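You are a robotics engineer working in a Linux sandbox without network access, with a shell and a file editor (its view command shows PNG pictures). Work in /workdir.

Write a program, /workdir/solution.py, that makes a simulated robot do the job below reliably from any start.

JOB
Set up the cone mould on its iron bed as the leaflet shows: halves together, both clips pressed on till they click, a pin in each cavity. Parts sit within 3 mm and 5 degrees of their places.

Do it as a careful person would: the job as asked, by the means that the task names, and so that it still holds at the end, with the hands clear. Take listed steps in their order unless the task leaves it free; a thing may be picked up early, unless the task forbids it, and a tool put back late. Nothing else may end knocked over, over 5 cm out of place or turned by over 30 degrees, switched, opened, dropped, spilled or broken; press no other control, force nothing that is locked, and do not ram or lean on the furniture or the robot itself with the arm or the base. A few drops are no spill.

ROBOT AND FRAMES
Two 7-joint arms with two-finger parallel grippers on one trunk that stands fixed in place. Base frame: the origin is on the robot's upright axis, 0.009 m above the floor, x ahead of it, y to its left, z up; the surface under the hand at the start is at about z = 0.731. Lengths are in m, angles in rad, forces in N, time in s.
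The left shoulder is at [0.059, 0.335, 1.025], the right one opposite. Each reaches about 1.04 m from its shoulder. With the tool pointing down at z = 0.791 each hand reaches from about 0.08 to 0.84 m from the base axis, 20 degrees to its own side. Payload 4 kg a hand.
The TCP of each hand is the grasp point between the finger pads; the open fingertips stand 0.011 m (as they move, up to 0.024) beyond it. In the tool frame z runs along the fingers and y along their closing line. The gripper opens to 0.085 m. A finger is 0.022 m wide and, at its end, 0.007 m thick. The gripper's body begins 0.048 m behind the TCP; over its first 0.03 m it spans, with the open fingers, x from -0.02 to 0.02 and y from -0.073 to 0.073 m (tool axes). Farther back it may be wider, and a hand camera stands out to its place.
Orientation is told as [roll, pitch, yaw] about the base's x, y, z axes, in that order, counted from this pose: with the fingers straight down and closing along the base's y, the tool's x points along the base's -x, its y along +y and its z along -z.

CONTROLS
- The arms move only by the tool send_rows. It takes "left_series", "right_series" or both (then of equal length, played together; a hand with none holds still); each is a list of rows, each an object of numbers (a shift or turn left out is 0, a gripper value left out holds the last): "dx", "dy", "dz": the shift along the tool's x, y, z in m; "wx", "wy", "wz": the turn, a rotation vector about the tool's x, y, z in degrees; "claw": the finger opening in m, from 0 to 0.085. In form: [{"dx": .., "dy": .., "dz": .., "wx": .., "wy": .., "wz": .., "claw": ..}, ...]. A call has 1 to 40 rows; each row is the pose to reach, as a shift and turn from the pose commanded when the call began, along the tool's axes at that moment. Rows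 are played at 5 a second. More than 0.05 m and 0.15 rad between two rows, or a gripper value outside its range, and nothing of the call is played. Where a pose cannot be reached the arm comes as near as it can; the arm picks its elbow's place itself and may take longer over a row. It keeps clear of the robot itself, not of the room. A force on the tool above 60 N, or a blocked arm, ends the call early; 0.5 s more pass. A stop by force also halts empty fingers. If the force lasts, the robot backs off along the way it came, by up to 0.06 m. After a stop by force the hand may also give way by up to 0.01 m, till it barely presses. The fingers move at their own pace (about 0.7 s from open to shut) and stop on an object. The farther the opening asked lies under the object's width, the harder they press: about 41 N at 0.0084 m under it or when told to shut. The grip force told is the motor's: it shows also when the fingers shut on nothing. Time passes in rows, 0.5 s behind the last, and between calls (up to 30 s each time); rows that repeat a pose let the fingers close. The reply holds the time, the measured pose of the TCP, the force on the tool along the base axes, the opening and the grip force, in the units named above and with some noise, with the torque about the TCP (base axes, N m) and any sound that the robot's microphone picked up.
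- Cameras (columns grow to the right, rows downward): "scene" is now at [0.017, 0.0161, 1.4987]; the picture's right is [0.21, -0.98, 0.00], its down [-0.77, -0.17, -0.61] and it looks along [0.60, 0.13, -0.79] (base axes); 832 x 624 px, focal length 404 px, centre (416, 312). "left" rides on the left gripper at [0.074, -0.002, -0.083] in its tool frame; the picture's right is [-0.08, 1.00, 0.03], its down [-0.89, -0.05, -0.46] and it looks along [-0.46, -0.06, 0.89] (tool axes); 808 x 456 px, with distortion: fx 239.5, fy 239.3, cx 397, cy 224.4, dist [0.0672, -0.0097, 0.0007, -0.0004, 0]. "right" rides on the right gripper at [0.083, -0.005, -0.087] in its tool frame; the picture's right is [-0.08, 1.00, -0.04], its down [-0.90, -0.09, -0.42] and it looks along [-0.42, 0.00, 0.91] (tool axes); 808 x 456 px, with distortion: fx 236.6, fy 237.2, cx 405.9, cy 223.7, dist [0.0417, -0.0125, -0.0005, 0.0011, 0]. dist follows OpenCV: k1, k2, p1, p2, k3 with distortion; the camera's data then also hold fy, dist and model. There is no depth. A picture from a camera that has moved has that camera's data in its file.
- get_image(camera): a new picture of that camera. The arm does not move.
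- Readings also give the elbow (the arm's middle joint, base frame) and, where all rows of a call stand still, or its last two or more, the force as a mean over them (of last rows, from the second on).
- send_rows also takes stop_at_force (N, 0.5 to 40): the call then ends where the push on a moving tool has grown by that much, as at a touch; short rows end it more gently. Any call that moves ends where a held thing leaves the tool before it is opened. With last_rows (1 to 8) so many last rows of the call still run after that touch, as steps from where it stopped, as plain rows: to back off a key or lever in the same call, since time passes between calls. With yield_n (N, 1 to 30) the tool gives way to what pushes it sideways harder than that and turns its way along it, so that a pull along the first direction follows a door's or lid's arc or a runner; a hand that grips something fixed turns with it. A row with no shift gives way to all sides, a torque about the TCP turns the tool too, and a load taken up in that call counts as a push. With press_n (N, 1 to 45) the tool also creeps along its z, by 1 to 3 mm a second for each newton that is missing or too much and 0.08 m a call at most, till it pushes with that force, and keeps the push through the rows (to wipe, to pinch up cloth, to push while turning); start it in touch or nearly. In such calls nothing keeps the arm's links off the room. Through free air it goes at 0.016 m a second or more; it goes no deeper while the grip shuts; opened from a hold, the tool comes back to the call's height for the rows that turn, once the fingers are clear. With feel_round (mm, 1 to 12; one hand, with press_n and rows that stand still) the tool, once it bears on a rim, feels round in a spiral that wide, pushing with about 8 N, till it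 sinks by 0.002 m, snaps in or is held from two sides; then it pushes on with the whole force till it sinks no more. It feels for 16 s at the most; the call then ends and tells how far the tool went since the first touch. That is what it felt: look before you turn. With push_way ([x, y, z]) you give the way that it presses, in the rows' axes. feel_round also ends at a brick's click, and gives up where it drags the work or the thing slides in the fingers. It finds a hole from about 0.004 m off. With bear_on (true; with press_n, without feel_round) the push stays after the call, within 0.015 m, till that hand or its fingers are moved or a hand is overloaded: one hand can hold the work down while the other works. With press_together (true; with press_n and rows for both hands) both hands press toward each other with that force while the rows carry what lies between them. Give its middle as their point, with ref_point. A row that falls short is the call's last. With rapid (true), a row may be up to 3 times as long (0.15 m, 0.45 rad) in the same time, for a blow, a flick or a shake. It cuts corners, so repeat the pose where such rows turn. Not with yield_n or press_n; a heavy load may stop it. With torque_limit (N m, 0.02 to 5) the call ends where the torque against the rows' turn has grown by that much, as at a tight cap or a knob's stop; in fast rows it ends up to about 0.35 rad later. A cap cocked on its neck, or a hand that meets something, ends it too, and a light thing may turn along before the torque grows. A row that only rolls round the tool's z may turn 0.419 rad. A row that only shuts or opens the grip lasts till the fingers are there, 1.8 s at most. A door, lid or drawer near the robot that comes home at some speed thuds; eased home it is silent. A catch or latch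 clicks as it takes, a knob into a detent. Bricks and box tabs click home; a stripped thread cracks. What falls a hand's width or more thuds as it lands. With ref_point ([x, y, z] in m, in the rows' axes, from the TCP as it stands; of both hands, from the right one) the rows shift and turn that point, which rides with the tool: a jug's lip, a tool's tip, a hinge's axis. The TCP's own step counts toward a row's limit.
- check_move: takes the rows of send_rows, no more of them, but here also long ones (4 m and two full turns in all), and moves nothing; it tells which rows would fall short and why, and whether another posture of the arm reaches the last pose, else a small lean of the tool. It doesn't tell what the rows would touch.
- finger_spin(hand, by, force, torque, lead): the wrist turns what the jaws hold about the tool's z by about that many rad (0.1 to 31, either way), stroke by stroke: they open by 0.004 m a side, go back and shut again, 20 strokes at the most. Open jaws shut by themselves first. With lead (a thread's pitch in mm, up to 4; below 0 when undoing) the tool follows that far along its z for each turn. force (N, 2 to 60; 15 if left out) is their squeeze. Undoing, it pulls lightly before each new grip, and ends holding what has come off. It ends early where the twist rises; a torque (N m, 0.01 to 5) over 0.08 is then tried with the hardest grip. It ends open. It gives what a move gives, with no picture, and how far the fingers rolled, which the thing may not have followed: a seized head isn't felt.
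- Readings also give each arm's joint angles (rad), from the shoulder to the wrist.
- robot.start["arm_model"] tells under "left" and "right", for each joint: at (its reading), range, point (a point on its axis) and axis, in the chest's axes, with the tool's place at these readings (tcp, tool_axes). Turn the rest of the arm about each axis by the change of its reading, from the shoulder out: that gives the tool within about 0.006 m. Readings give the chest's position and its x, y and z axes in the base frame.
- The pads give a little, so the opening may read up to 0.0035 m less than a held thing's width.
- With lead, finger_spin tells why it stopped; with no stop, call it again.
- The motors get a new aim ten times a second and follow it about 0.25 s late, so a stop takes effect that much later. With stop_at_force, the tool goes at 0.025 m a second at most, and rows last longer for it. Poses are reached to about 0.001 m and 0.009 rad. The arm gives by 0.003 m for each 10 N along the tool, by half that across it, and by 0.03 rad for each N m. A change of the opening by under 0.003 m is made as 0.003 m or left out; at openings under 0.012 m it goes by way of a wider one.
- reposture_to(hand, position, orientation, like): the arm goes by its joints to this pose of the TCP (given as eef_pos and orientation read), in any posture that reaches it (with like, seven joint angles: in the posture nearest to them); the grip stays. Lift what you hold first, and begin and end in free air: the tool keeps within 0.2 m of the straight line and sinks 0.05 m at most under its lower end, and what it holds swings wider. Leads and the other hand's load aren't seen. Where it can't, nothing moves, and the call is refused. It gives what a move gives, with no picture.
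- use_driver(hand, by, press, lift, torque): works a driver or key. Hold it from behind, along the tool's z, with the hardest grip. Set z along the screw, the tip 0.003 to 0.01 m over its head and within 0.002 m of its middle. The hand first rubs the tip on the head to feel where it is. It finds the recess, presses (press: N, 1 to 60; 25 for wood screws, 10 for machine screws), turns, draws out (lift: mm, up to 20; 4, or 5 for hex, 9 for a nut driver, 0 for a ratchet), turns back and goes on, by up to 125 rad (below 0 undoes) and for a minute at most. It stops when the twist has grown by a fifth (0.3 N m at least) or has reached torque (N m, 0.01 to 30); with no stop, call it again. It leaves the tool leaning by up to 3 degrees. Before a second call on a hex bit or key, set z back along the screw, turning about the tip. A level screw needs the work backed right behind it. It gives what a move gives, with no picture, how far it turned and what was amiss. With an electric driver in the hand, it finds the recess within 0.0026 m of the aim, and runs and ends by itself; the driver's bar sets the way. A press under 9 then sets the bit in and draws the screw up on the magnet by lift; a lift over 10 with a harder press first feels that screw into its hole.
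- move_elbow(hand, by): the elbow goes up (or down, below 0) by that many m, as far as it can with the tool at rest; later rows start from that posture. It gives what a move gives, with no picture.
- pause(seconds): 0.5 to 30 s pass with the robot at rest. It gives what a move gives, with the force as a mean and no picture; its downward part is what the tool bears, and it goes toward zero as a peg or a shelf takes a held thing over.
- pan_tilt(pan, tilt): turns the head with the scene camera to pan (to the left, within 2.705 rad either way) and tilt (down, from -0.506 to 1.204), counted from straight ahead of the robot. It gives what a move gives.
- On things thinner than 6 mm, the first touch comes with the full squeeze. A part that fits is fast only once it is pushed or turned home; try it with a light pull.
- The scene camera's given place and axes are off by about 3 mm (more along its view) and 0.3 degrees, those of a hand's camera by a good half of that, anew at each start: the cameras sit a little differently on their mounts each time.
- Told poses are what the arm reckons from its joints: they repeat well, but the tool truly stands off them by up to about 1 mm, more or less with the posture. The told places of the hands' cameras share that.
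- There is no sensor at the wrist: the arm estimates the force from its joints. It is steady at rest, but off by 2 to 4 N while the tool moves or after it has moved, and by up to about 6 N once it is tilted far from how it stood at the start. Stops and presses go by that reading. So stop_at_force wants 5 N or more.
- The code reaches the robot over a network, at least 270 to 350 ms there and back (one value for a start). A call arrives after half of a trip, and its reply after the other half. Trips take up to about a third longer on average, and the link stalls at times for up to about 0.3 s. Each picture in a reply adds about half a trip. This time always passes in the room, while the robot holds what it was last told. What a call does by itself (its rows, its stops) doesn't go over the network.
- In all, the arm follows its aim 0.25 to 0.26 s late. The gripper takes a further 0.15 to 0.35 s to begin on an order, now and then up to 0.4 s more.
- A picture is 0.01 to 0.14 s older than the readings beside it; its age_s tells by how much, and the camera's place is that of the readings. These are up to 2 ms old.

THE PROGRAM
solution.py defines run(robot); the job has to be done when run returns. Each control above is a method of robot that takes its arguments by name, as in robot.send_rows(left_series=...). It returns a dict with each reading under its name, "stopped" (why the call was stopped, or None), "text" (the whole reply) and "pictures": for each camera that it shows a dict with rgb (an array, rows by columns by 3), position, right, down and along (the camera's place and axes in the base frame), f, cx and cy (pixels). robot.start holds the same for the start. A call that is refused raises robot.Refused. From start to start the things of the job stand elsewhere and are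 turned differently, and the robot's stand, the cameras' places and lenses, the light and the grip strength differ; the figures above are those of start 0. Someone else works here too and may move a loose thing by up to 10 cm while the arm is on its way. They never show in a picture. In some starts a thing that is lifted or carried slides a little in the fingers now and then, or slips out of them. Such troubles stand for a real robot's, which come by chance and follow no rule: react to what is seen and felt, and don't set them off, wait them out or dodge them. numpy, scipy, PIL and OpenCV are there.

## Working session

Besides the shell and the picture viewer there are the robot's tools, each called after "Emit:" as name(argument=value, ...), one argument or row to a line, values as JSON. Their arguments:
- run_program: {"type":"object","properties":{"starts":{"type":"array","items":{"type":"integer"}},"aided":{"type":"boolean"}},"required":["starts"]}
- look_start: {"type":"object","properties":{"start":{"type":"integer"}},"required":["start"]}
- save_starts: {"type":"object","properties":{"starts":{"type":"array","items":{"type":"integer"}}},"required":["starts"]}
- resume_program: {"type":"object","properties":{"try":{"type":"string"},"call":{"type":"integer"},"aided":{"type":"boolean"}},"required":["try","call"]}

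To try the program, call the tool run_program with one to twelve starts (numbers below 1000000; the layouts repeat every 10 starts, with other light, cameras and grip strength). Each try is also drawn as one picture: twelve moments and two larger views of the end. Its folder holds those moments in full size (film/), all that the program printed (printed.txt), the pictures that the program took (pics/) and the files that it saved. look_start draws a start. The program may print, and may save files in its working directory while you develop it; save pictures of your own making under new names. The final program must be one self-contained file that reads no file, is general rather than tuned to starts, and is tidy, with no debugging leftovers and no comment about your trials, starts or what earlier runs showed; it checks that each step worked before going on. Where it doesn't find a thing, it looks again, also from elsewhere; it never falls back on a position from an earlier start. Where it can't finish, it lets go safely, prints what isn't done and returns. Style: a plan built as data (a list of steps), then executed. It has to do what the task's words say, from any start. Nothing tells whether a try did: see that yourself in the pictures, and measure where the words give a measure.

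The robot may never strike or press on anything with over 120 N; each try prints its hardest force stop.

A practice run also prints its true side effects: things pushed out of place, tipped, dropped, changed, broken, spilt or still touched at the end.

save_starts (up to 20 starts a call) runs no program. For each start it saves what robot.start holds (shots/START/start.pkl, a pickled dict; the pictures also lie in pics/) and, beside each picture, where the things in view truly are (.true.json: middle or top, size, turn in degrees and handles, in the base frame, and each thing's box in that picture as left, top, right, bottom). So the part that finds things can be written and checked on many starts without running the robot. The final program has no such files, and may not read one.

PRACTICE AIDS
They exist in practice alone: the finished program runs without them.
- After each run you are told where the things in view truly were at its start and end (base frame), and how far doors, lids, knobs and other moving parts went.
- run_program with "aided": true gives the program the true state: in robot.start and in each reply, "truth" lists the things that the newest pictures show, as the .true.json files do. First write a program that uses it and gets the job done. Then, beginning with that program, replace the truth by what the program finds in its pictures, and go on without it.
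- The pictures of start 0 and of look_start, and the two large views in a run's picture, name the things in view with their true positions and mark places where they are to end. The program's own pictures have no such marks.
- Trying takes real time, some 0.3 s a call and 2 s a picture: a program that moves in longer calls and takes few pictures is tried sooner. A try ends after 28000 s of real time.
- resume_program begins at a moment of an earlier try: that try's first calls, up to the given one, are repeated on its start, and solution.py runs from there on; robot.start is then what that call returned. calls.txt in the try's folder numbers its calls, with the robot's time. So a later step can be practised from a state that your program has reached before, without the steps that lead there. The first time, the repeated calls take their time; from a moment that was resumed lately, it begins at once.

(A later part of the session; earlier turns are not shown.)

View /workdir/pics/m0.png

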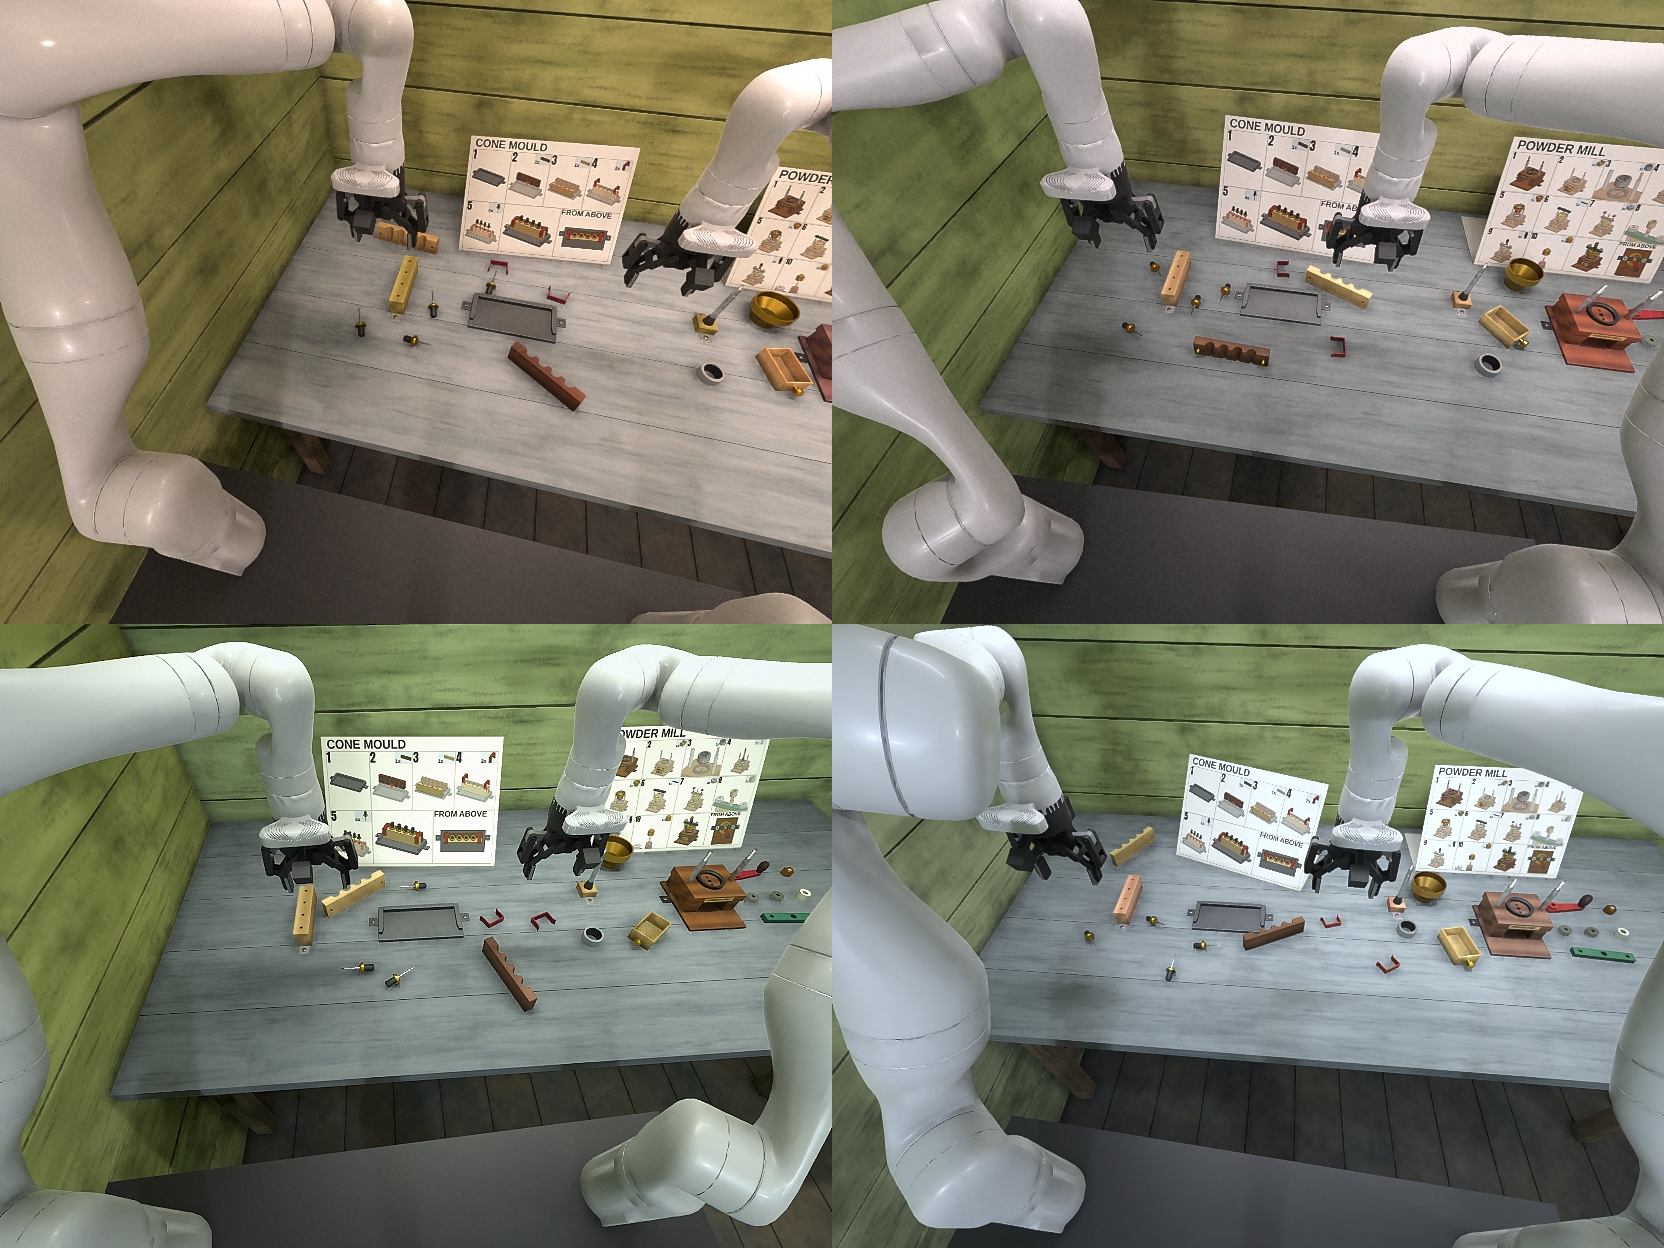

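View /workdir/pics/m1.png

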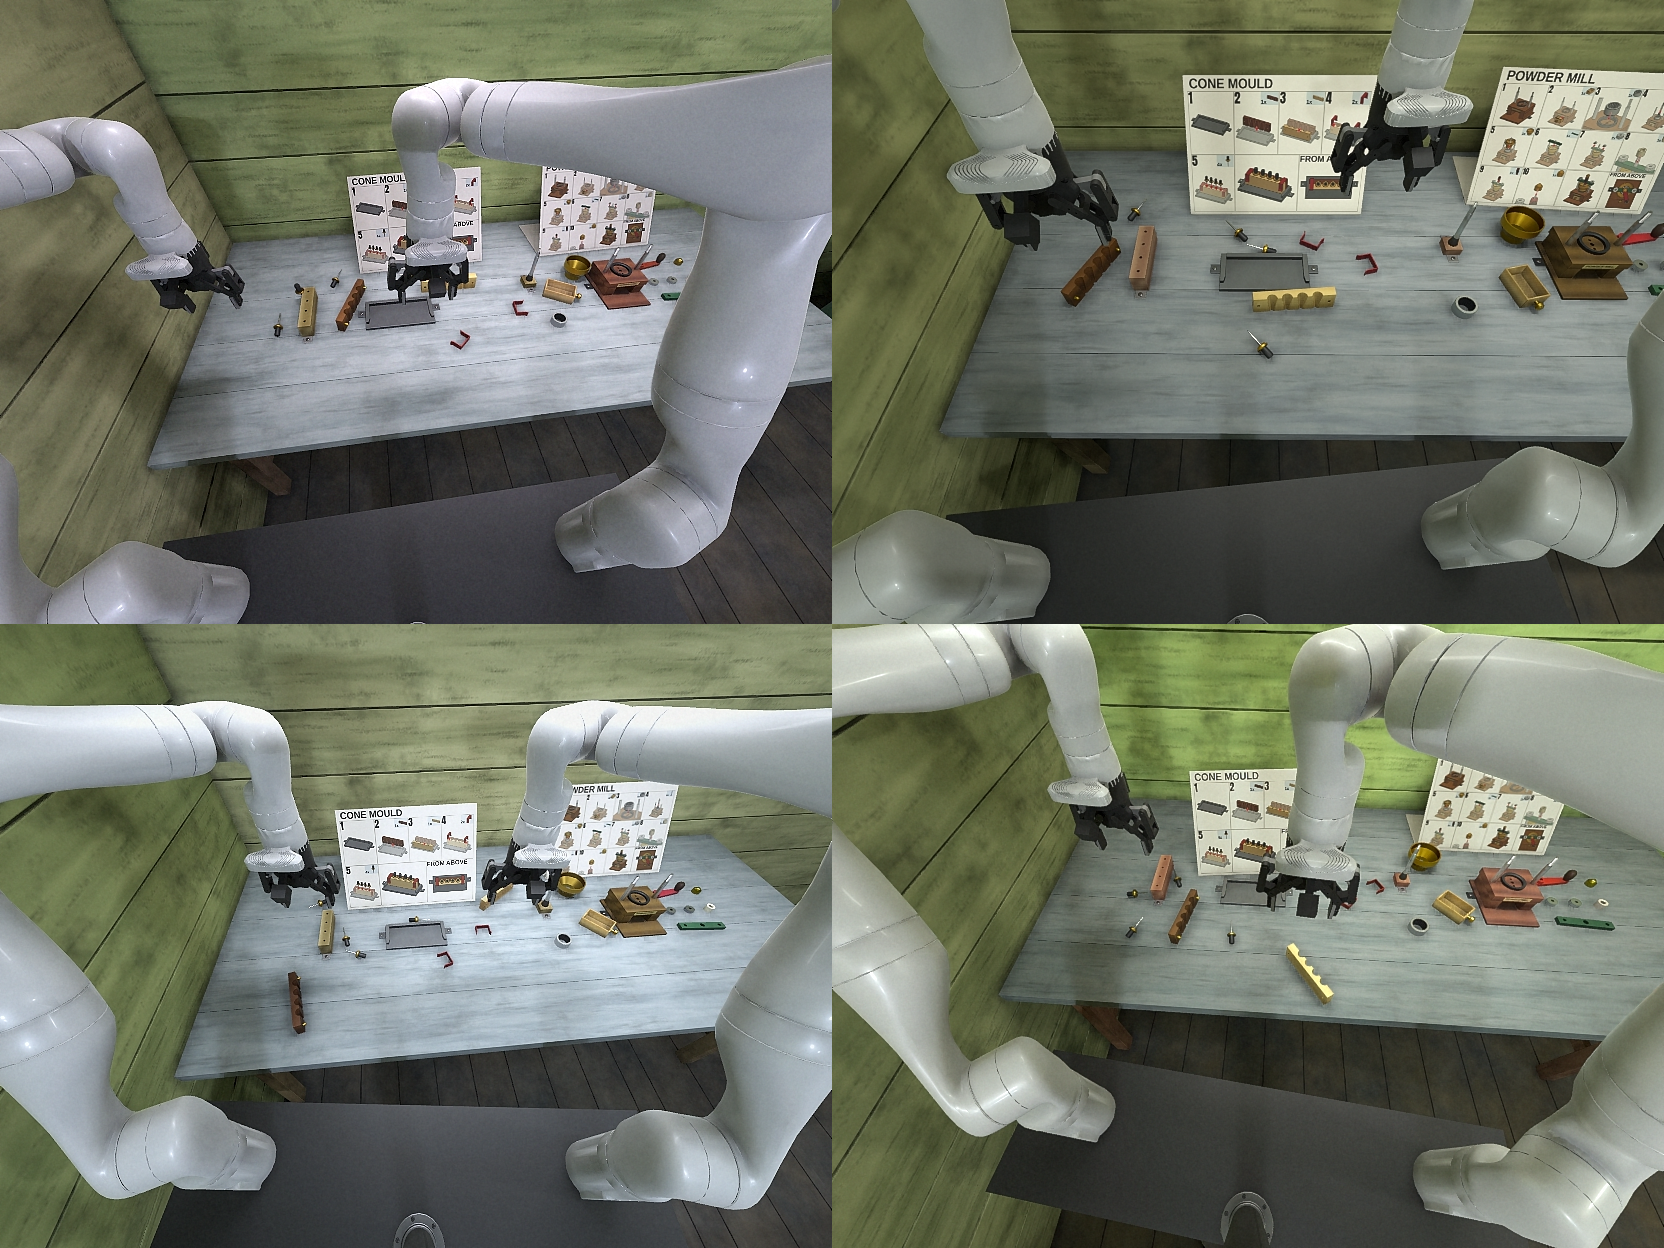

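View /workdir/pics/m2.png

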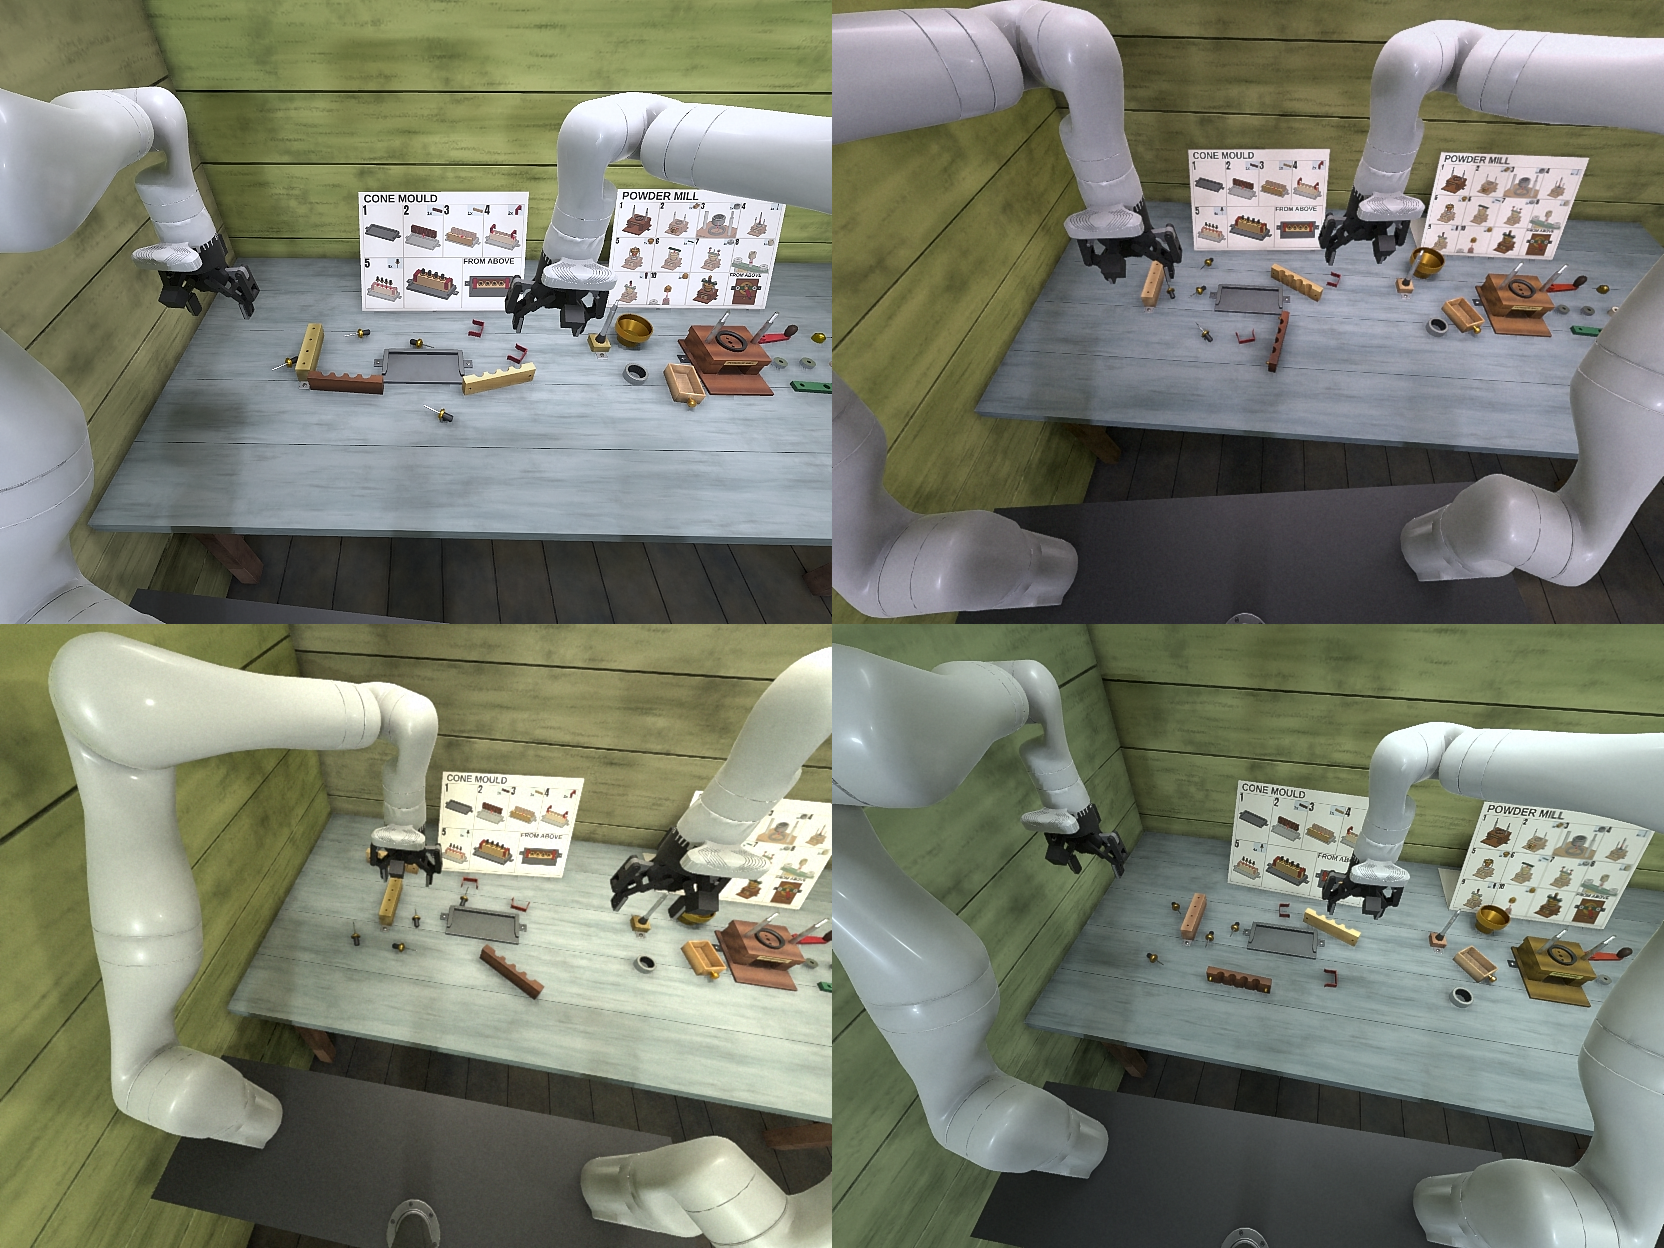

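```bash
cd /workdir; cat > /tmp/t.py <<'E'
import json,pickle
for i in range(20):
    seen={}
    for c in ['scene','left','right']:
        for t in json.load(open(f'shots/{i}/pics/000_{c}.true.json'))['things']:
            seen[(t['name'],tuple(t['centre']))]=t
    s=pickle.load(open(f'shots/{i}/start.pkl','rb'))
    print('==',i,s['left_eef_pos'],s['right_eef_pos'],s['head pan, tilt'],s['pictures']['scene']['position'],s['pictures']['scene']['f'],s['pictures']['left']['f'],s['chest position'])
    for k in sorted(seen):
        t=seen[k]
        if i>=10 and not ('dark' in k[0] or 'bed' in k[0]): continue
        if any(w in k[0] for w in ['mould','pin ','piercing','clip','bed','rack']):
            print('  ',t['name'][:12],t['centre'],t['size'],t['yaw'],t['tilt'],t['foot_top_z'],{a:b for a,b in t.items() if a not in('name','centre','size','yaw','tilt','foot_top_z','box')} or '')
E
python3 /tmp/t.py
```

```text
== 0 [0.5118, 0.1835, 1.0324] [0.5582, -0.2878, 0.9799] [0.216, 0.915] [0.017  0.0161 1.4987] 404.3 239.5 [-0.0, 0.0001, 1.0246]
   dark mould h [0.476, -0.156, 0.755] [0.172, 0.029, 0.047] 55.0 0 [0.731, 0.778] 
   mould leafle [0.931, -0.112, 0.857] [0.397, 0.182, 0.251] -85.0 0 [0.731, 0.982] 
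   pale mould h [0.82, 0.22, 0.755] [0.172, 0.02, 0.047] 81.0 0 [0.731, 0.778] 
   piercing pin [0.503, 0.12, 0.746] [0.026, 0.026, 0.072] 167.0 103 [0.726, 0.767] 
   piercing pin [0.528, 0.264, 0.746] [0.026, 0.026, 0.072] -68.0 103 [0.726, 0.767] 
   piercing pin [0.619, 0.11, 0.746] [0.026, 0.026, 0.072] -76.0 103 [0.726, 0.767] 
   piercing pin [0.716, -0.022, 0.746] [0.026, 0.026, 0.072] 125.0 103 [0.723, 0.77] 
   red spring c [0.715, -0.184, 0.739] [0.016, 0.052, 0.033] 167.0 90 [0.731, 0.748] 
   red spring c [0.779, -0.032, 0.739] [0.016, 0.052, 0.033] 0.0 90 [0.731, 0.748] 
== 1 [0.4739, 0.2657, 1.0471] [0.5242, -0.1426, 0.999] [0.108, 0.925] [0.0177 0.008  1.498 ] 394.3 269.7 [-0.0, -0.0001, 1.0247]
   dark mould h [0.457, 0.092, 0.754] [0.167, 0.028, 0.045] -95.0 0 [0.731, 0.776] 
   mould leafle [0.909, -0.038, 0.869] [0.436, 0.2, 0.275] -97.0 0 [0.731, 1.007] 
   pale mould h [0.675, -0.144, 0.754] [0.167, 0.02, 0.045] -117.0 0 [0.731, 0.776] 
   piercing pin [0.497, 0.326, 0.746] [0.026, 0.025, 0.07] 148.0 103 [0.726, 0.766] 
   piercing pin [0.584, 0.198, 0.746] [0.026, 0.025, 0.07] 88.0 103 [0.726, 0.766] 
   piercing pin [0.63, 0.134, 0.746] [0.026, 0.025, 0.07] 81.0 103 [0.726, 0.766] 
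   piercing pin [0.689, 0.32, 0.746] [0.026, 0.025, 0.07] 127.0 103 [0.726, 0.766] 
   red spring c [0.51, -0.144, 0.739] [0.016, 0.051, 0.032] -89.0 90 [0.731, 0.747] 
   red spring c [0.735, -0.006, 0.739] [0.016, 0.051, 0.032] 95.0 90 [0.731, 0.747] 
== 2 [0.5348, 0.0959, 1.0011] [0.5342, -0.3273, 0.985] [-0.119, 0.908] [ 0.0186 -0.0089  1.4993] 408.5 300.6 [0.0, -0.0, 1.0249]
   dark mould h [0.465, -0.27, 0.762] [0.171, 0.029, 0.046] 18.0 0 [0.739, 0.785] 
   pale mould h [0.735, 0.054, 0.762] [0.171, 0.02, 0.046] -57.0 0 [0.739, 0.785] 
   piercing pin [0.487, -0.036, 0.754] [0.026, 0.026, 0.072] -156.0 103 [0.733, 0.774] 
   piercing pin [0.518, 0.054, 0.754] [0.026, 0.026, 0.072] 5.0 103 [0.733, 0.774] 
   piercing pin [0.752, -0.093, 0.754] [0.026, 0.026, 0.072] 10.0 103 [0.733, 0.774] 
   piercing pin [0.929, 0.168, 0.754] [0.026, 0.026, 0.072] 81.0 103 [0.733, 0.774] 
   red spring c [0.608, -0.392, 0.747] [0.016, 0.052, 0.033] 19.0 90 [0.739, 0.755] 
   red spring c [0.63, -0.273, 0.747] [0.016, 0.052, 0.033] -155.0 90 [0.739, 0.755] 
== 3 [0.4899, 0.3913, 1.0382] [0.5377, -0.0802, 1.0266] [0.147, 0.883] [0.0196 0.0112 1.5011] 396.3 312.0 [0.0, 0.0, 1.0246]
   dark mould h [0.651, 0.041, 0.753] [0.158, 0.027, 0.043] 121.0 0 [0.732, 0.774] 
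   pale mould h [0.925, 0.491, 0.753] [0.158, 0.019, 0.043] -27.0 0 [0.732, 0.774] 
   piercing pin [0.519, 0.263, 0.745] [0.024, 0.024, 0.066] -92.0 103 [0.727, 0.764] 
   piercing pin [0.572, 0.482, 0.745] [0.024, 0.024, 0.066] 136.0 103 [0.727, 0.764] 
   piercing pin [0.593, 0.196, 0.745] [0.024, 0.024, 0.066] 179.0 103 [0.727, 0.764] 
   piercing pin [0.649, 0.34, 0.745] [0.024, 0.024, 0.066] 154.0 103 [0.727, 0.764] 
   red spring c [0.605, -0.237, 0.739] [0.015, 0.048, 0.03] -144.0 90 [0.732, 0.746] 
   red spring c [0.722, -0.102, 0.739] [0.015, 0.048, 0.03] -157.0 90 [0.732, 0.746] 
== 4 [0.5239, 0.3453, 1.0093] [0.4519, -0.0873, 1.0505] [-0.134, 0.857] [ 0.0211 -0.0104  1.5031] 324.8 262.4 [0.0, -0.0002, 1.0247]
   dark mould h [0.709, 0.095, 0.773] [0.177, 0.03, 0.048] -22.0 0 [0.749, 0.797] 
   pale mould h [0.763, -0.212, 0.773] [0.177, 0.021, 0.048] 90.0 0 [0.749, 0.797] 
   piercing pin [0.666, 0.311, 0.765] [0.027, 0.026, 0.074] -93.0 103 [0.743, 0.786] 
   piercing pin [0.759, 0.249, 0.792] [0.027, 0.026, 0.074] -40.0 6 [0.753, 0.831] 
   piercing pin [0.829, -0.093, 0.765] [0.027, 0.026, 0.074] 8.0 103 [0.743, 0.786] 
   piercing pin [0.843, 0.147, 0.765] [0.027, 0.026, 0.074] -117.0 103 [0.743, 0.786] 
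   red spring c [0.545, -0.205, 0.757] [0.017, 0.054, 0.034] -136.0 90 [0.749, 0.766] 
   red spring c [0.639, -0.412, 0.757] [0.017, 0.054, 0.034] 86.0 90 [0.749, 0.766] 
== 5 [0.4201, 0.1877, 1.0792] [0.4867, -0.2418, 1.0746] [-0.098, 0.99] [ 0.014  -0.0069  1.4934] 427.0 241.0 [-0.0, 0.0001, 1.0249]
   dark mould h [0.633, 0.272, 0.754] [0.171, 0.029, 0.046] -31.0 0 [0.731, 0.777] 
   pale mould h [0.515, -0.151, 0.754] [0.171, 0.02, 0.046] 89.0 0 [0.731, 0.777] 
   piercing pin [0.423, -0.069, 0.746] [0.026, 0.025, 0.071] -53.0 103 [0.725, 0.766] 
   piercing pin [0.67, -0.1, 0.746] [0.026, 0.025, 0.071] -15.0 103 [0.725, 0.766] 
   piercing pin [0.733, -0.048, 0.746] [0.026, 0.025, 0.071] -51.0 103 [0.725, 0.766] 
   piercing pin [0.827, 0.187, 0.746] [0.026, 0.025, 0.071] -128.0 103 [0.725, 0.766] 
   red spring c [0.606, -0.335, 0.739] [0.016, 0.052, 0.033] -82.0 90 [0.731, 0.747] 
   red spring c [0.688, -0.221, 0.739] [0.016, 0.052, 0.033] 145.0 90 [0.731, 0.747] 
== 6 [0.4867, 0.2425, 1.0314] [0.508, -0.1925, 1.0278] [0.016, 0.888] [2.0100e-02 1.1000e-03 1.5007e+00] 314.9 259.5 [-0.0002, -0.0001, 1.0247]
   dark mould h [0.396, 0.32, 0.759] [0.16, 0.027, 0.043] 20.0 0 [0.737, 0.78] 
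   pale mould h [0.81, -0.254, 0.759] [0.16, 0.019, 0.043] -46.0 0 [0.737, 0.78] 
   piercing pin [0.558, 0.197, 0.751] [0.024, 0.024, 0.067] -11.0 103 [0.732, 0.77] 
   piercing pin [0.62, 0.235, 0.751] [0.024, 0.024, 0.067] -71.0 103 [0.732, 0.77] 
   piercing pin [0.693, 0.01, 0.751] [0.024, 0.024, 0.067] 171.0 103 [0.732, 0.77] 
   piercing pin [0.756, 0.349, 0.751] [0.024, 0.024, 0.067] 45.0 103 [0.732, 0.77] 
   red spring c [0.545, -0.068, 0.745] [0.015, 0.049, 0.031] -66.0 90 [0.737, 0.752] 
   red spring c [0.659, -0.19, 0.745] [0.015, 0.049, 0.031] 5.0 90 [0.737, 0.752] 
== 7 [0.4885, 0.3317, 1.049] [0.3758, -0.017, 1.0697] [0.168, 0.97] [0.0145 0.012  1.4947] 343.9 208.1 [-0.0001, -0.0001, 1.0247]
   dark mould h [0.551, 0.27, 0.762] [0.159, 0.027, 0.043] -6.0 0 [0.741, 0.784] 
   pale mould h [0.43, -0.068, 0.762] [0.159, 0.019, 0.043] -140.0 0 [0.741, 0.784] 
   piercing pin [0.498, 0.396, 0.755] [0.024, 0.024, 0.067] -114.0 103 [0.736, 0.774] 
   piercing pin [0.525, 0.14, 0.755] [0.024, 0.024, 0.067] -78.0 103 [0.736, 0.774] 
   piercing pin [0.614, 0.43, 0.755] [0.024, 0.024, 0.067] -175.0 103 [0.736, 0.774] 
   piercing pin [0.693, 0.338, 0.755] [0.024, 0.024, 0.067] -59.0 103 [0.736, 0.774] 
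   red spring c [0.689, -0.166, 0.748] [0.015, 0.048, 0.03] -122.0 90 [0.741, 0.756] 
   red spring c [0.76, -0.246, 0.748] [0.015, 0.048, 0.03] -56.0 90 [0.741, 0.756] 
== 8 [0.5128, 0.387, 1.0256] [0.5188, -0.1622, 1.0291] [0.093, 0.756] [0.0263 0.0077 1.5114] 414.6 227.0 [0.0001, 0.0001, 1.0249]
   dark mould h [0.58, 0.215, 0.76] [0.165, 0.028, 0.045] 91.0 0 [0.738, 0.783] 
   pale mould h [0.617, -0.124, 0.76] [0.165, 0.019, 0.045] -70.0 0 [0.738, 0.783] 
   piercing pin [0.523, 0.008, 0.752] [0.025, 0.025, 0.069] -17.0 103 [0.733, 0.772] 
   piercing pin [0.621, 0.372, 0.752] [0.025, 0.025, 0.069] 50.0 103 [0.733, 0.772] 
   piercing pin [0.713, 0.055, 0.752] [0.025, 0.025, 0.069] 138.0 103 [0.727, 0.777] 
   piercing pin [0.734, 0.223, 0.752] [0.025, 0.025, 0.069] 31.0 103 [0.733, 0.772] 
   red spring c [0.709, -0.177, 0.746] [0.016, 0.05, 0.032] -119.0 90 [0.738, 0.753] 
   red spring c [0.787, -0.079, 0.746] [0.016, 0.05, 0.032] -103.0 90 [0.738, 0.753] 
== 9 [0.435, 0.149, 1.075] [0.4919, -0.2306, 1.043] [-0.049, 0.911] [ 0.0188 -0.0037  1.499 ] 356.8 313.2 [0.0, -0.0001, 1.0248]
   dark mould h [0.501, -0.106, 0.761] [0.158, 0.027, 0.043] 162.0 0 [0.74, 0.783] 
   pale mould h [0.692, -0.178, 0.761] [0.158, 0.019, 0.043] 50.0 0 [0.74, 0.783] 
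   piercing pin [0.542, 0.079, 0.754] [0.024, 0.024, 0.066] -52.0 103 [0.735, 0.772] 
   piercing pin [0.676, 0.1, 0.754] [0.024, 0.024, 0.066] 49.0 103 [0.735, 0.772] 
   piercing pin [0.694, 0.177, 0.754] [0.024, 0.024, 0.066] -69.0 103 [0.735, 0.772] 
   piercing pin [0.785, 0.076, 0.754] [0.024, 0.024, 0.066] 60.0 103 [0.735, 0.772] 
   red spring c [0.526, -0.029, 0.747] [0.015, 0.048, 0.03] -170.0 90 [0.74, 0.755] 
   red spring c [0.71, -0.292, 0.747] [0.015, 0.048, 0.03] -116.0 90 [0.74, 0.755] 
== 10 [0.5307, 0.1152, 0.9766] [0.4458, -0.3109, 1.0616] [0.168, 0.941] [0.0162 0.0122 1.4968] 338.7 204.8 [0.0001, 0.0001, 1.0249]
   dark mould h [0.476, -0.156, 0.755] [0.172, 0.029, 0.047] 55.0 0 [0.731, 0.778] 
== 11 [0.5161, 0.3934, 1.0361] [0.5237, -0.1456, 0.9861] [0.14, 0.897] [0.019  0.0106 1.5001] 335.6 249.5 [0.0, -0.0, 1.0248]
   dark mould h [0.457, 0.092, 0.754] [0.167, 0.028, 0.045] -95.0 0 [0.731, 0.776] 
== 12 [0.5383, 0.0747, 1.0284] [0.444, -0.3125, 1.0769] [-0.195, 0.922] [ 0.0169 -0.0144  1.4982] 346.1 293.7 [0.0, -0.0, 1.0249]
   dark mould h [0.465, -0.27, 0.762] [0.171, 0.029, 0.046] 18.0 0 [0.739, 0.785] 
== 13 [0.4614, 0.2875, 1.0482] [0.5324, -0.1106, 1.0213] [0.19, 0.89] [0.0186 0.0144 1.5005] 341.8 257.0 [0.0, 0.0001, 1.0249]
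   dark mould h [0.651, 0.041, 0.753] [0.158, 0.027, 0.043] 121.0 0 [0.732, 0.774] 
== 14 [0.4707, 0.2711, 1.0633] [0.5243, -0.1429, 0.9975] [-0.056, 0.846] [ 0.0222 -0.0044  1.5039] 357.3 217.7 [-0.0001, 0.0001, 1.0248]
   dark mould h [0.709, 0.095, 0.773] [0.177, 0.03, 0.048] -22.0 0 [0.749, 0.797] 
== 15 [0.4922, 0.2304, 1.0268] [0.5091, -0.1916, 1.0075] [-0.072, 0.93] [ 0.0176 -0.0052  1.4976] 341.1 305.3 [-0.0002, 0.0, 1.0249]
   dark mould h [0.633, 0.272, 0.754] [0.171, 0.029, 0.046] -31.0 0 [0.731, 0.777] 
== 16 [0.521, 0.3488, 1.0095] [0.5317, -0.1127, 0.9861] [0.056, 0.939] [0.0173 0.0041 1.4969] 349.2 227.3 [0.0001, 0.0, 1.0246]
   dark mould h [0.396, 0.32, 0.759] [0.16, 0.027, 0.043] 20.0 0 [0.737, 0.78] 
== 17 [0.4996, 0.3826, 0.9968] [0.3761, -0.0117, 1.0212] [0.089, 0.951] [0.0163 0.0064 1.496 ] 382.1 221.0 [-0.0002, 0.0, 1.0248]
   dark mould h [0.551, 0.27, 0.762] [0.159, 0.027, 0.043] -6.0 0 [0.741, 0.784] 
== 18 [0.5424, 0.3695, 0.9812] [0.4357, -0.1475, 1.074] [0.103, 0.969] [0.0152 0.0074 1.4947] 358.7 227.4 [0.0002, -0.0001, 1.0248]
   dark mould h [0.58, 0.215, 0.76] [0.165, 0.028, 0.045] 91.0 0 [0.738, 0.783] 
== 19 [0.4976, 0.2188, 1.0209] [0.5115, -0.1832, 1.0486] [-0.038, 0.902] [ 0.0193 -0.0029  1.4997] 340.6 241.2 [0.0, -0.0001, 1.0249]
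   dark mould h [0.501, -0.106, 0.761] [0.158, 0.027, 0.043] 162.0 0 [0.74, 0.783] 
```

Emit:
look_start(
  start=5,
)

```text
time: 0.0
left_eef_pos: [0.4201, 0.1877, 1.0792]
left_orientation: [0.0, 0.0, 0.002]
left_contact_force: [0.0, 0.0, 0.0]
left_torque: [0.0, 0.0, 0.0]
left_width: 0.0851
left_grasp_force: 0.1
left_joint angles: [-0.489, 0.447, -1.307, 1.52, 0.431, 1.503, 2.318]
left_elbow: [0.211, 0.4219, 1.407]
right_eef_pos: [0.4867, -0.2418, 1.0746]
right_orientation: [0.0, 0.0, 0.0]
right_contact_force: [0.0, 0.0, 0.0]
right_torque: [0.0, 0.0, 0.0]
right_width: 0.0851
right_grasp_force: 0.0
right_joint angles: [-0.48, 0.52, -1.15, 1.382, 0.471, 1.534, 2.51]
right_elbow: [0.237, -0.433, 1.3931]
chest position: [-0.0, 0.0001, 1.0249]
chest axes: [[1.0, 0.0002, 0.0], [-0.0002, 1.0, 0.0], [0.0, 0.0, 1.0]]
head pan, tilt: [-0.098, 0.99]
pictures: runs/002_start5/pics/000_scene.png, runs/002_start5/pics/000_right.png, runs/002_start5/pics/000_left.png
```

```bash
cd /workdir; python3 -c "
import cv2,numpy as np
a=cv2.imread('runs/002_start5/pics/000_scene.png')[50:380,200:640]
cv2.imwrite('pics/a.png',cv2.resize(a,None,fx=3,fy=3,interpolation=cv2.INTER_CUBIC))
a=cv2.imread('shots/2/pics/000_scene.png')[100:330,310:520]
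cv2.imwrite('pics/b.png',cv2.resize(a,None,fx=5,fy=5,interpolation=cv2.INTER_CUBIC))
"
```

```text
(no output)
```

View /workdir/pics/a.png

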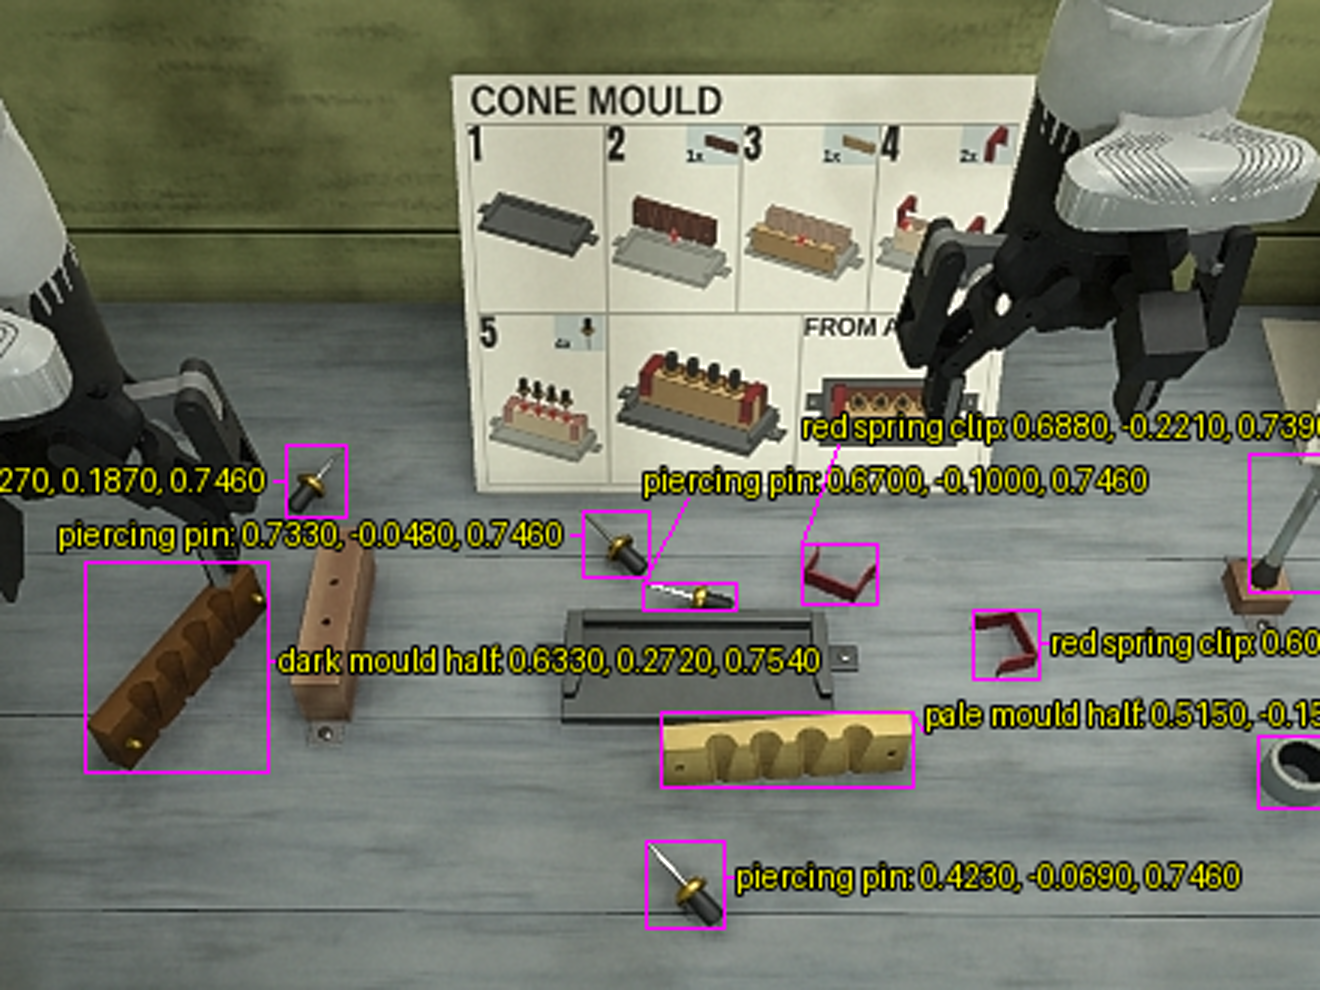

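View /workdir/pics/b.png

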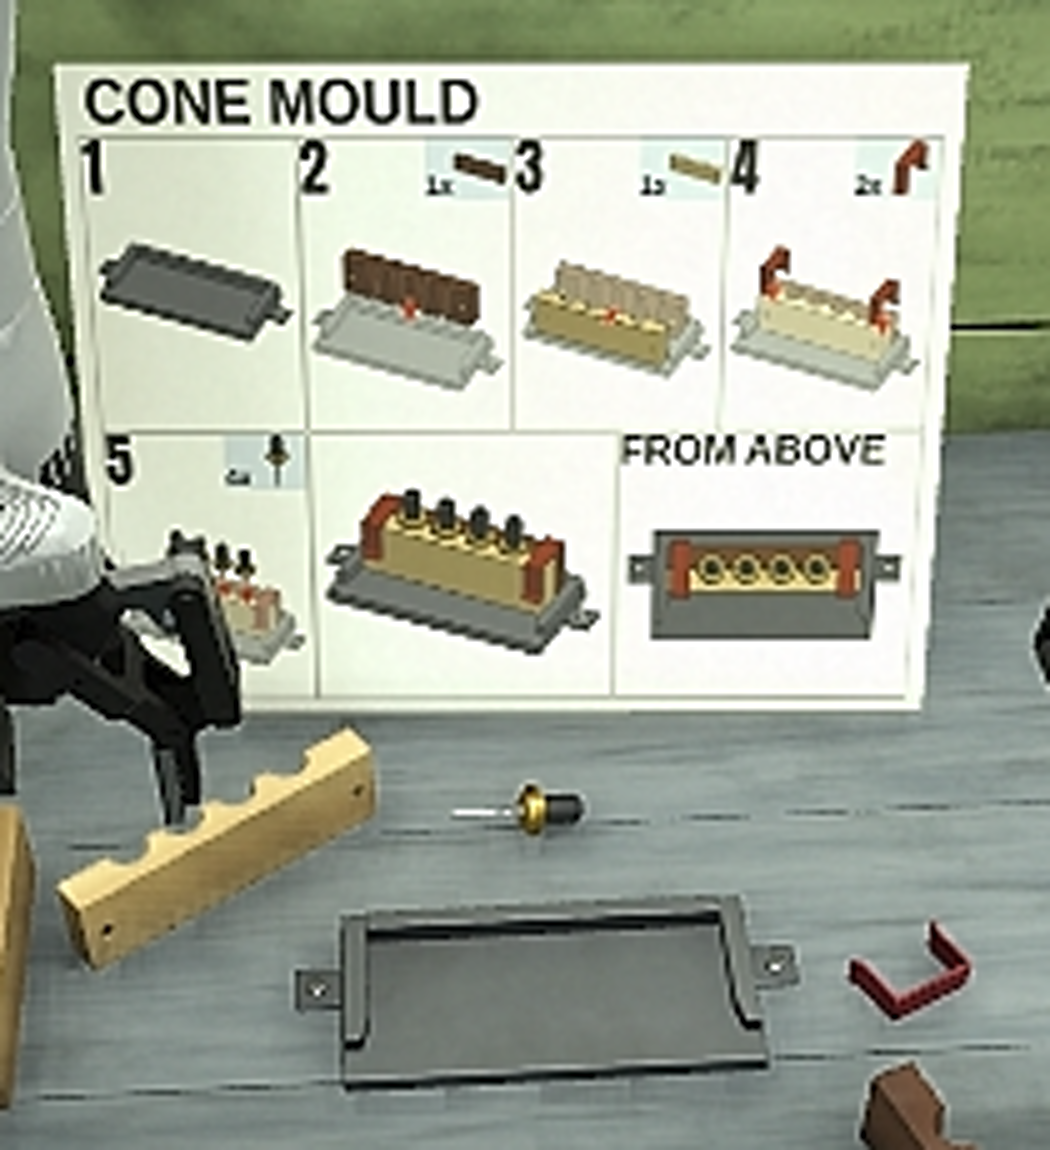

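```bash
mkdir -p /workdir/dev; cd /workdir; cat > dev/base0.py <<'E'
import numpy as np, cv2, pickle, time
from scipy.spatial.transform import Rotation as Rot
R0=np.diag([-1.,1,-1])
def unit(v):
    v=np.asarray(v,float); return v/np.linalg.norm(v)
def rot(axis,deg): return Rot.from_rotvec(unit(axis)*np.radians(deg)).as_matrix()
def rz(d): return rot([0,0,1],d)
def ry(d): return rot([0,1,0],d)
def rx(d): return rot([1,0,0],d)
class B:
    def __init__(s,robot):
        s.r=robot; s.last=robot.start; s.cmd={h:s.pose(h) for h in('left','right')}; s.n=0; s.shots=[]
        s.truth={}
    def pose(s,h):
        return np.array(s.last[h+'_eef_pos']),Rot.from_euler('xyz',s.last[h+'_orientation']).as_matrix()@R0
    def move(s,h,p,R=None,claw=None,step=0.04,astep=0.13,hold=0,show=False,**kw):
        p=np.array(p,float)
        while True:
            p0,Ra=s.cmd[h]
            if R is None: R=Ra
            d=Ra.T@(p-p0); w=Rot.from_matrix(Ra.T@R).as_rotvec()
            n=max(1,int(np.ceil(max(np.linalg.norm(d)/step,np.linalg.norm(w)/astep))))
            rows=[]
            for i in list(range(1,n+1))+[n]*hold:
                row=dict(zip(['dx','dy','dz','wx','wy','wz'],map(float,[*(d*i/n),*np.degrees(w*i/n)])))
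                if claw is not None: row['claw']=float(claw)
                rows.append(row)
            k=min(n,40)/n
            t=time.time()
            s.last=s.r.send_rows(**{h+'_series':rows[:40]},**kw)
            s.cmd[h]=(p0+Ra@d*k,Ra@Rot.from_rotvec(w*k).as_matrix())
            pm,Rm=s.pose(h)
            print('move',h,np.round(p,4),'err',np.round((pm-s.cmd[h][0])*1e3,1),np.round(np.degrees(Rot.from_matrix(Rm@s.cmd[h][1].T).as_rotvec()),2),'F',s.last[h+'_contact_force'],'w',s.last[h+'_width'],s.last[h+'_grasp_force'],s.last['stopped'],list(s.last['pictures']),'%.1fs'%(time.time()-t),s.last.get('sound'))
            if show: print(s.last['text'])
            if s.last['stopped'] or np.linalg.norm(pm-s.cmd[h][0])>0.01 or 'press_n' in kw or 'yield_n' in kw:
                s.cmd[h]=(pm,Rm); return s.last
            if n<=40: return s.last
    def repost(s,h,p,R,like=None):
        kw={} if like is None else dict(like=[float(x) for x in like])
        try:
            s.last=s.r.reposture_to(hand=h,position=[float(x) for x in p],orientation=[float(x) for x in Rot.from_matrix(R@R0.T).as_euler('xyz')],**kw)
        except s.r.Refused as e:
            print('refused',e); return False
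        s.cmd[h]=(np.array(p,float),R); print('repost',h,np.round(s.pose(h)[0]-p,4),s.last[h+'_joint angles'],s.last['stopped'],s.last['time']); return True
    def shot(s,cam,tag):
        t=time.time()
        r=s.r.get_image(camera=cam); s.last=r
        s.shots.append((tag,cam,r)); print('shot',tag,cam,'%.1fs'%(time.time()-t),r.get(cam+'_joint angles'))
        pickle.dump(s.shots,open('shots.pkl','wb'))
        return r
    def look(s,h,target,R,dist,tag):
        c=s.r.start['pictures'][h]
        p0=np.array(s.r.start[h+'_eef_pos']);Ra=Rot.from_euler('xyz',s.r.start[h+'_orientation']).as_matrix()@R0
        cp=Ra.T@(c['position']-p0); al=unit([-0.25,0,1])
        p=np.array(target)-R@(cp+al*dist)
        s.move(h,p,R); return s.shot(h,tag)
E
cat dev/base0.py > solution.py; cat >> solution.py <<'E'
def run(robot):
    b=B(robot)
    print(robot.start['truth'])
    print([a for a in dir(robot) if not a.startswith('_')])
    b.move('right',[0.40,-0.5,1.05],R0,show=True)
    print({k:v for k,v in b.last.items() if k not in('pictures','text')})
    z=0.731
    bed=[0.59,-0.085,z+0.005]
    b.look('left',bed,R0,0.2,'bed0')
    print(b.last['text'], b.last.keys())
    b.look('left',bed,ry(-25)@R0,0.2,'bed1')
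    b.look('left',bed,rz(-30)@R0,0.2,'bed2')
    b.look('left',bed,rz(90)@R0,0.2,'bed3')
    b.move('left',[0.6,-0.05,0.95],R0)
    b.look('left',[0.85,-0.2,0.79],ry(-45)@R0,0.2,'leaf0')
    b.look('left',[0.85,-0.3,0.78],ry(-45)@R0,0.16,'leaf1')
    b.look('left',[0.87,-0.2,0.88],ry(-55)@R0,0.2,'leaf2')
    b.move('left',[0.6,-0.05,0.95],R0)
    b.look('left',[0.423,-0.069,0.746],R0,0.14,'pin0')
    b.look('left',[0.423,-0.069,0.746],rz(127)@R0,0.14,'pin1')
    b.move('left',[0.5,0.1,0.9],R0)
    b.look('left',[0.633,0.272,0.76],rz(59)@ry(-20)@R0,0.2,'dark0')
    b.look('left',[0.633,0.272,0.77],rz(59)@ry(15)@R0,0.17,'dark1')
    b.move('left',[0.4,0.45,1.05],R0)
    b.shot('scene','scene')
    b.look('right',[0.606,-0.335,0.74],ry(15)@R0,0.14,'clip0')
    b.look('right',[0.606,-0.335,0.74],rz(90)@ry(-10)@R0,0.14,'clip1')
    b.move('right',[0.5,-0.2,0.9],R0)
    b.look('right',[0.515,-0.151,0.76],ry(-20)@R0,0.2,'pale0')
    b.look('right',[0.515,-0.151,0.77],ry(15)@R0,0.17,'pale1')
    print(robot.check_move(right_series=[dict(dx=-0.6),dict(dx=-0.1,wz=170)]))
E
```

```text
(no output)
```

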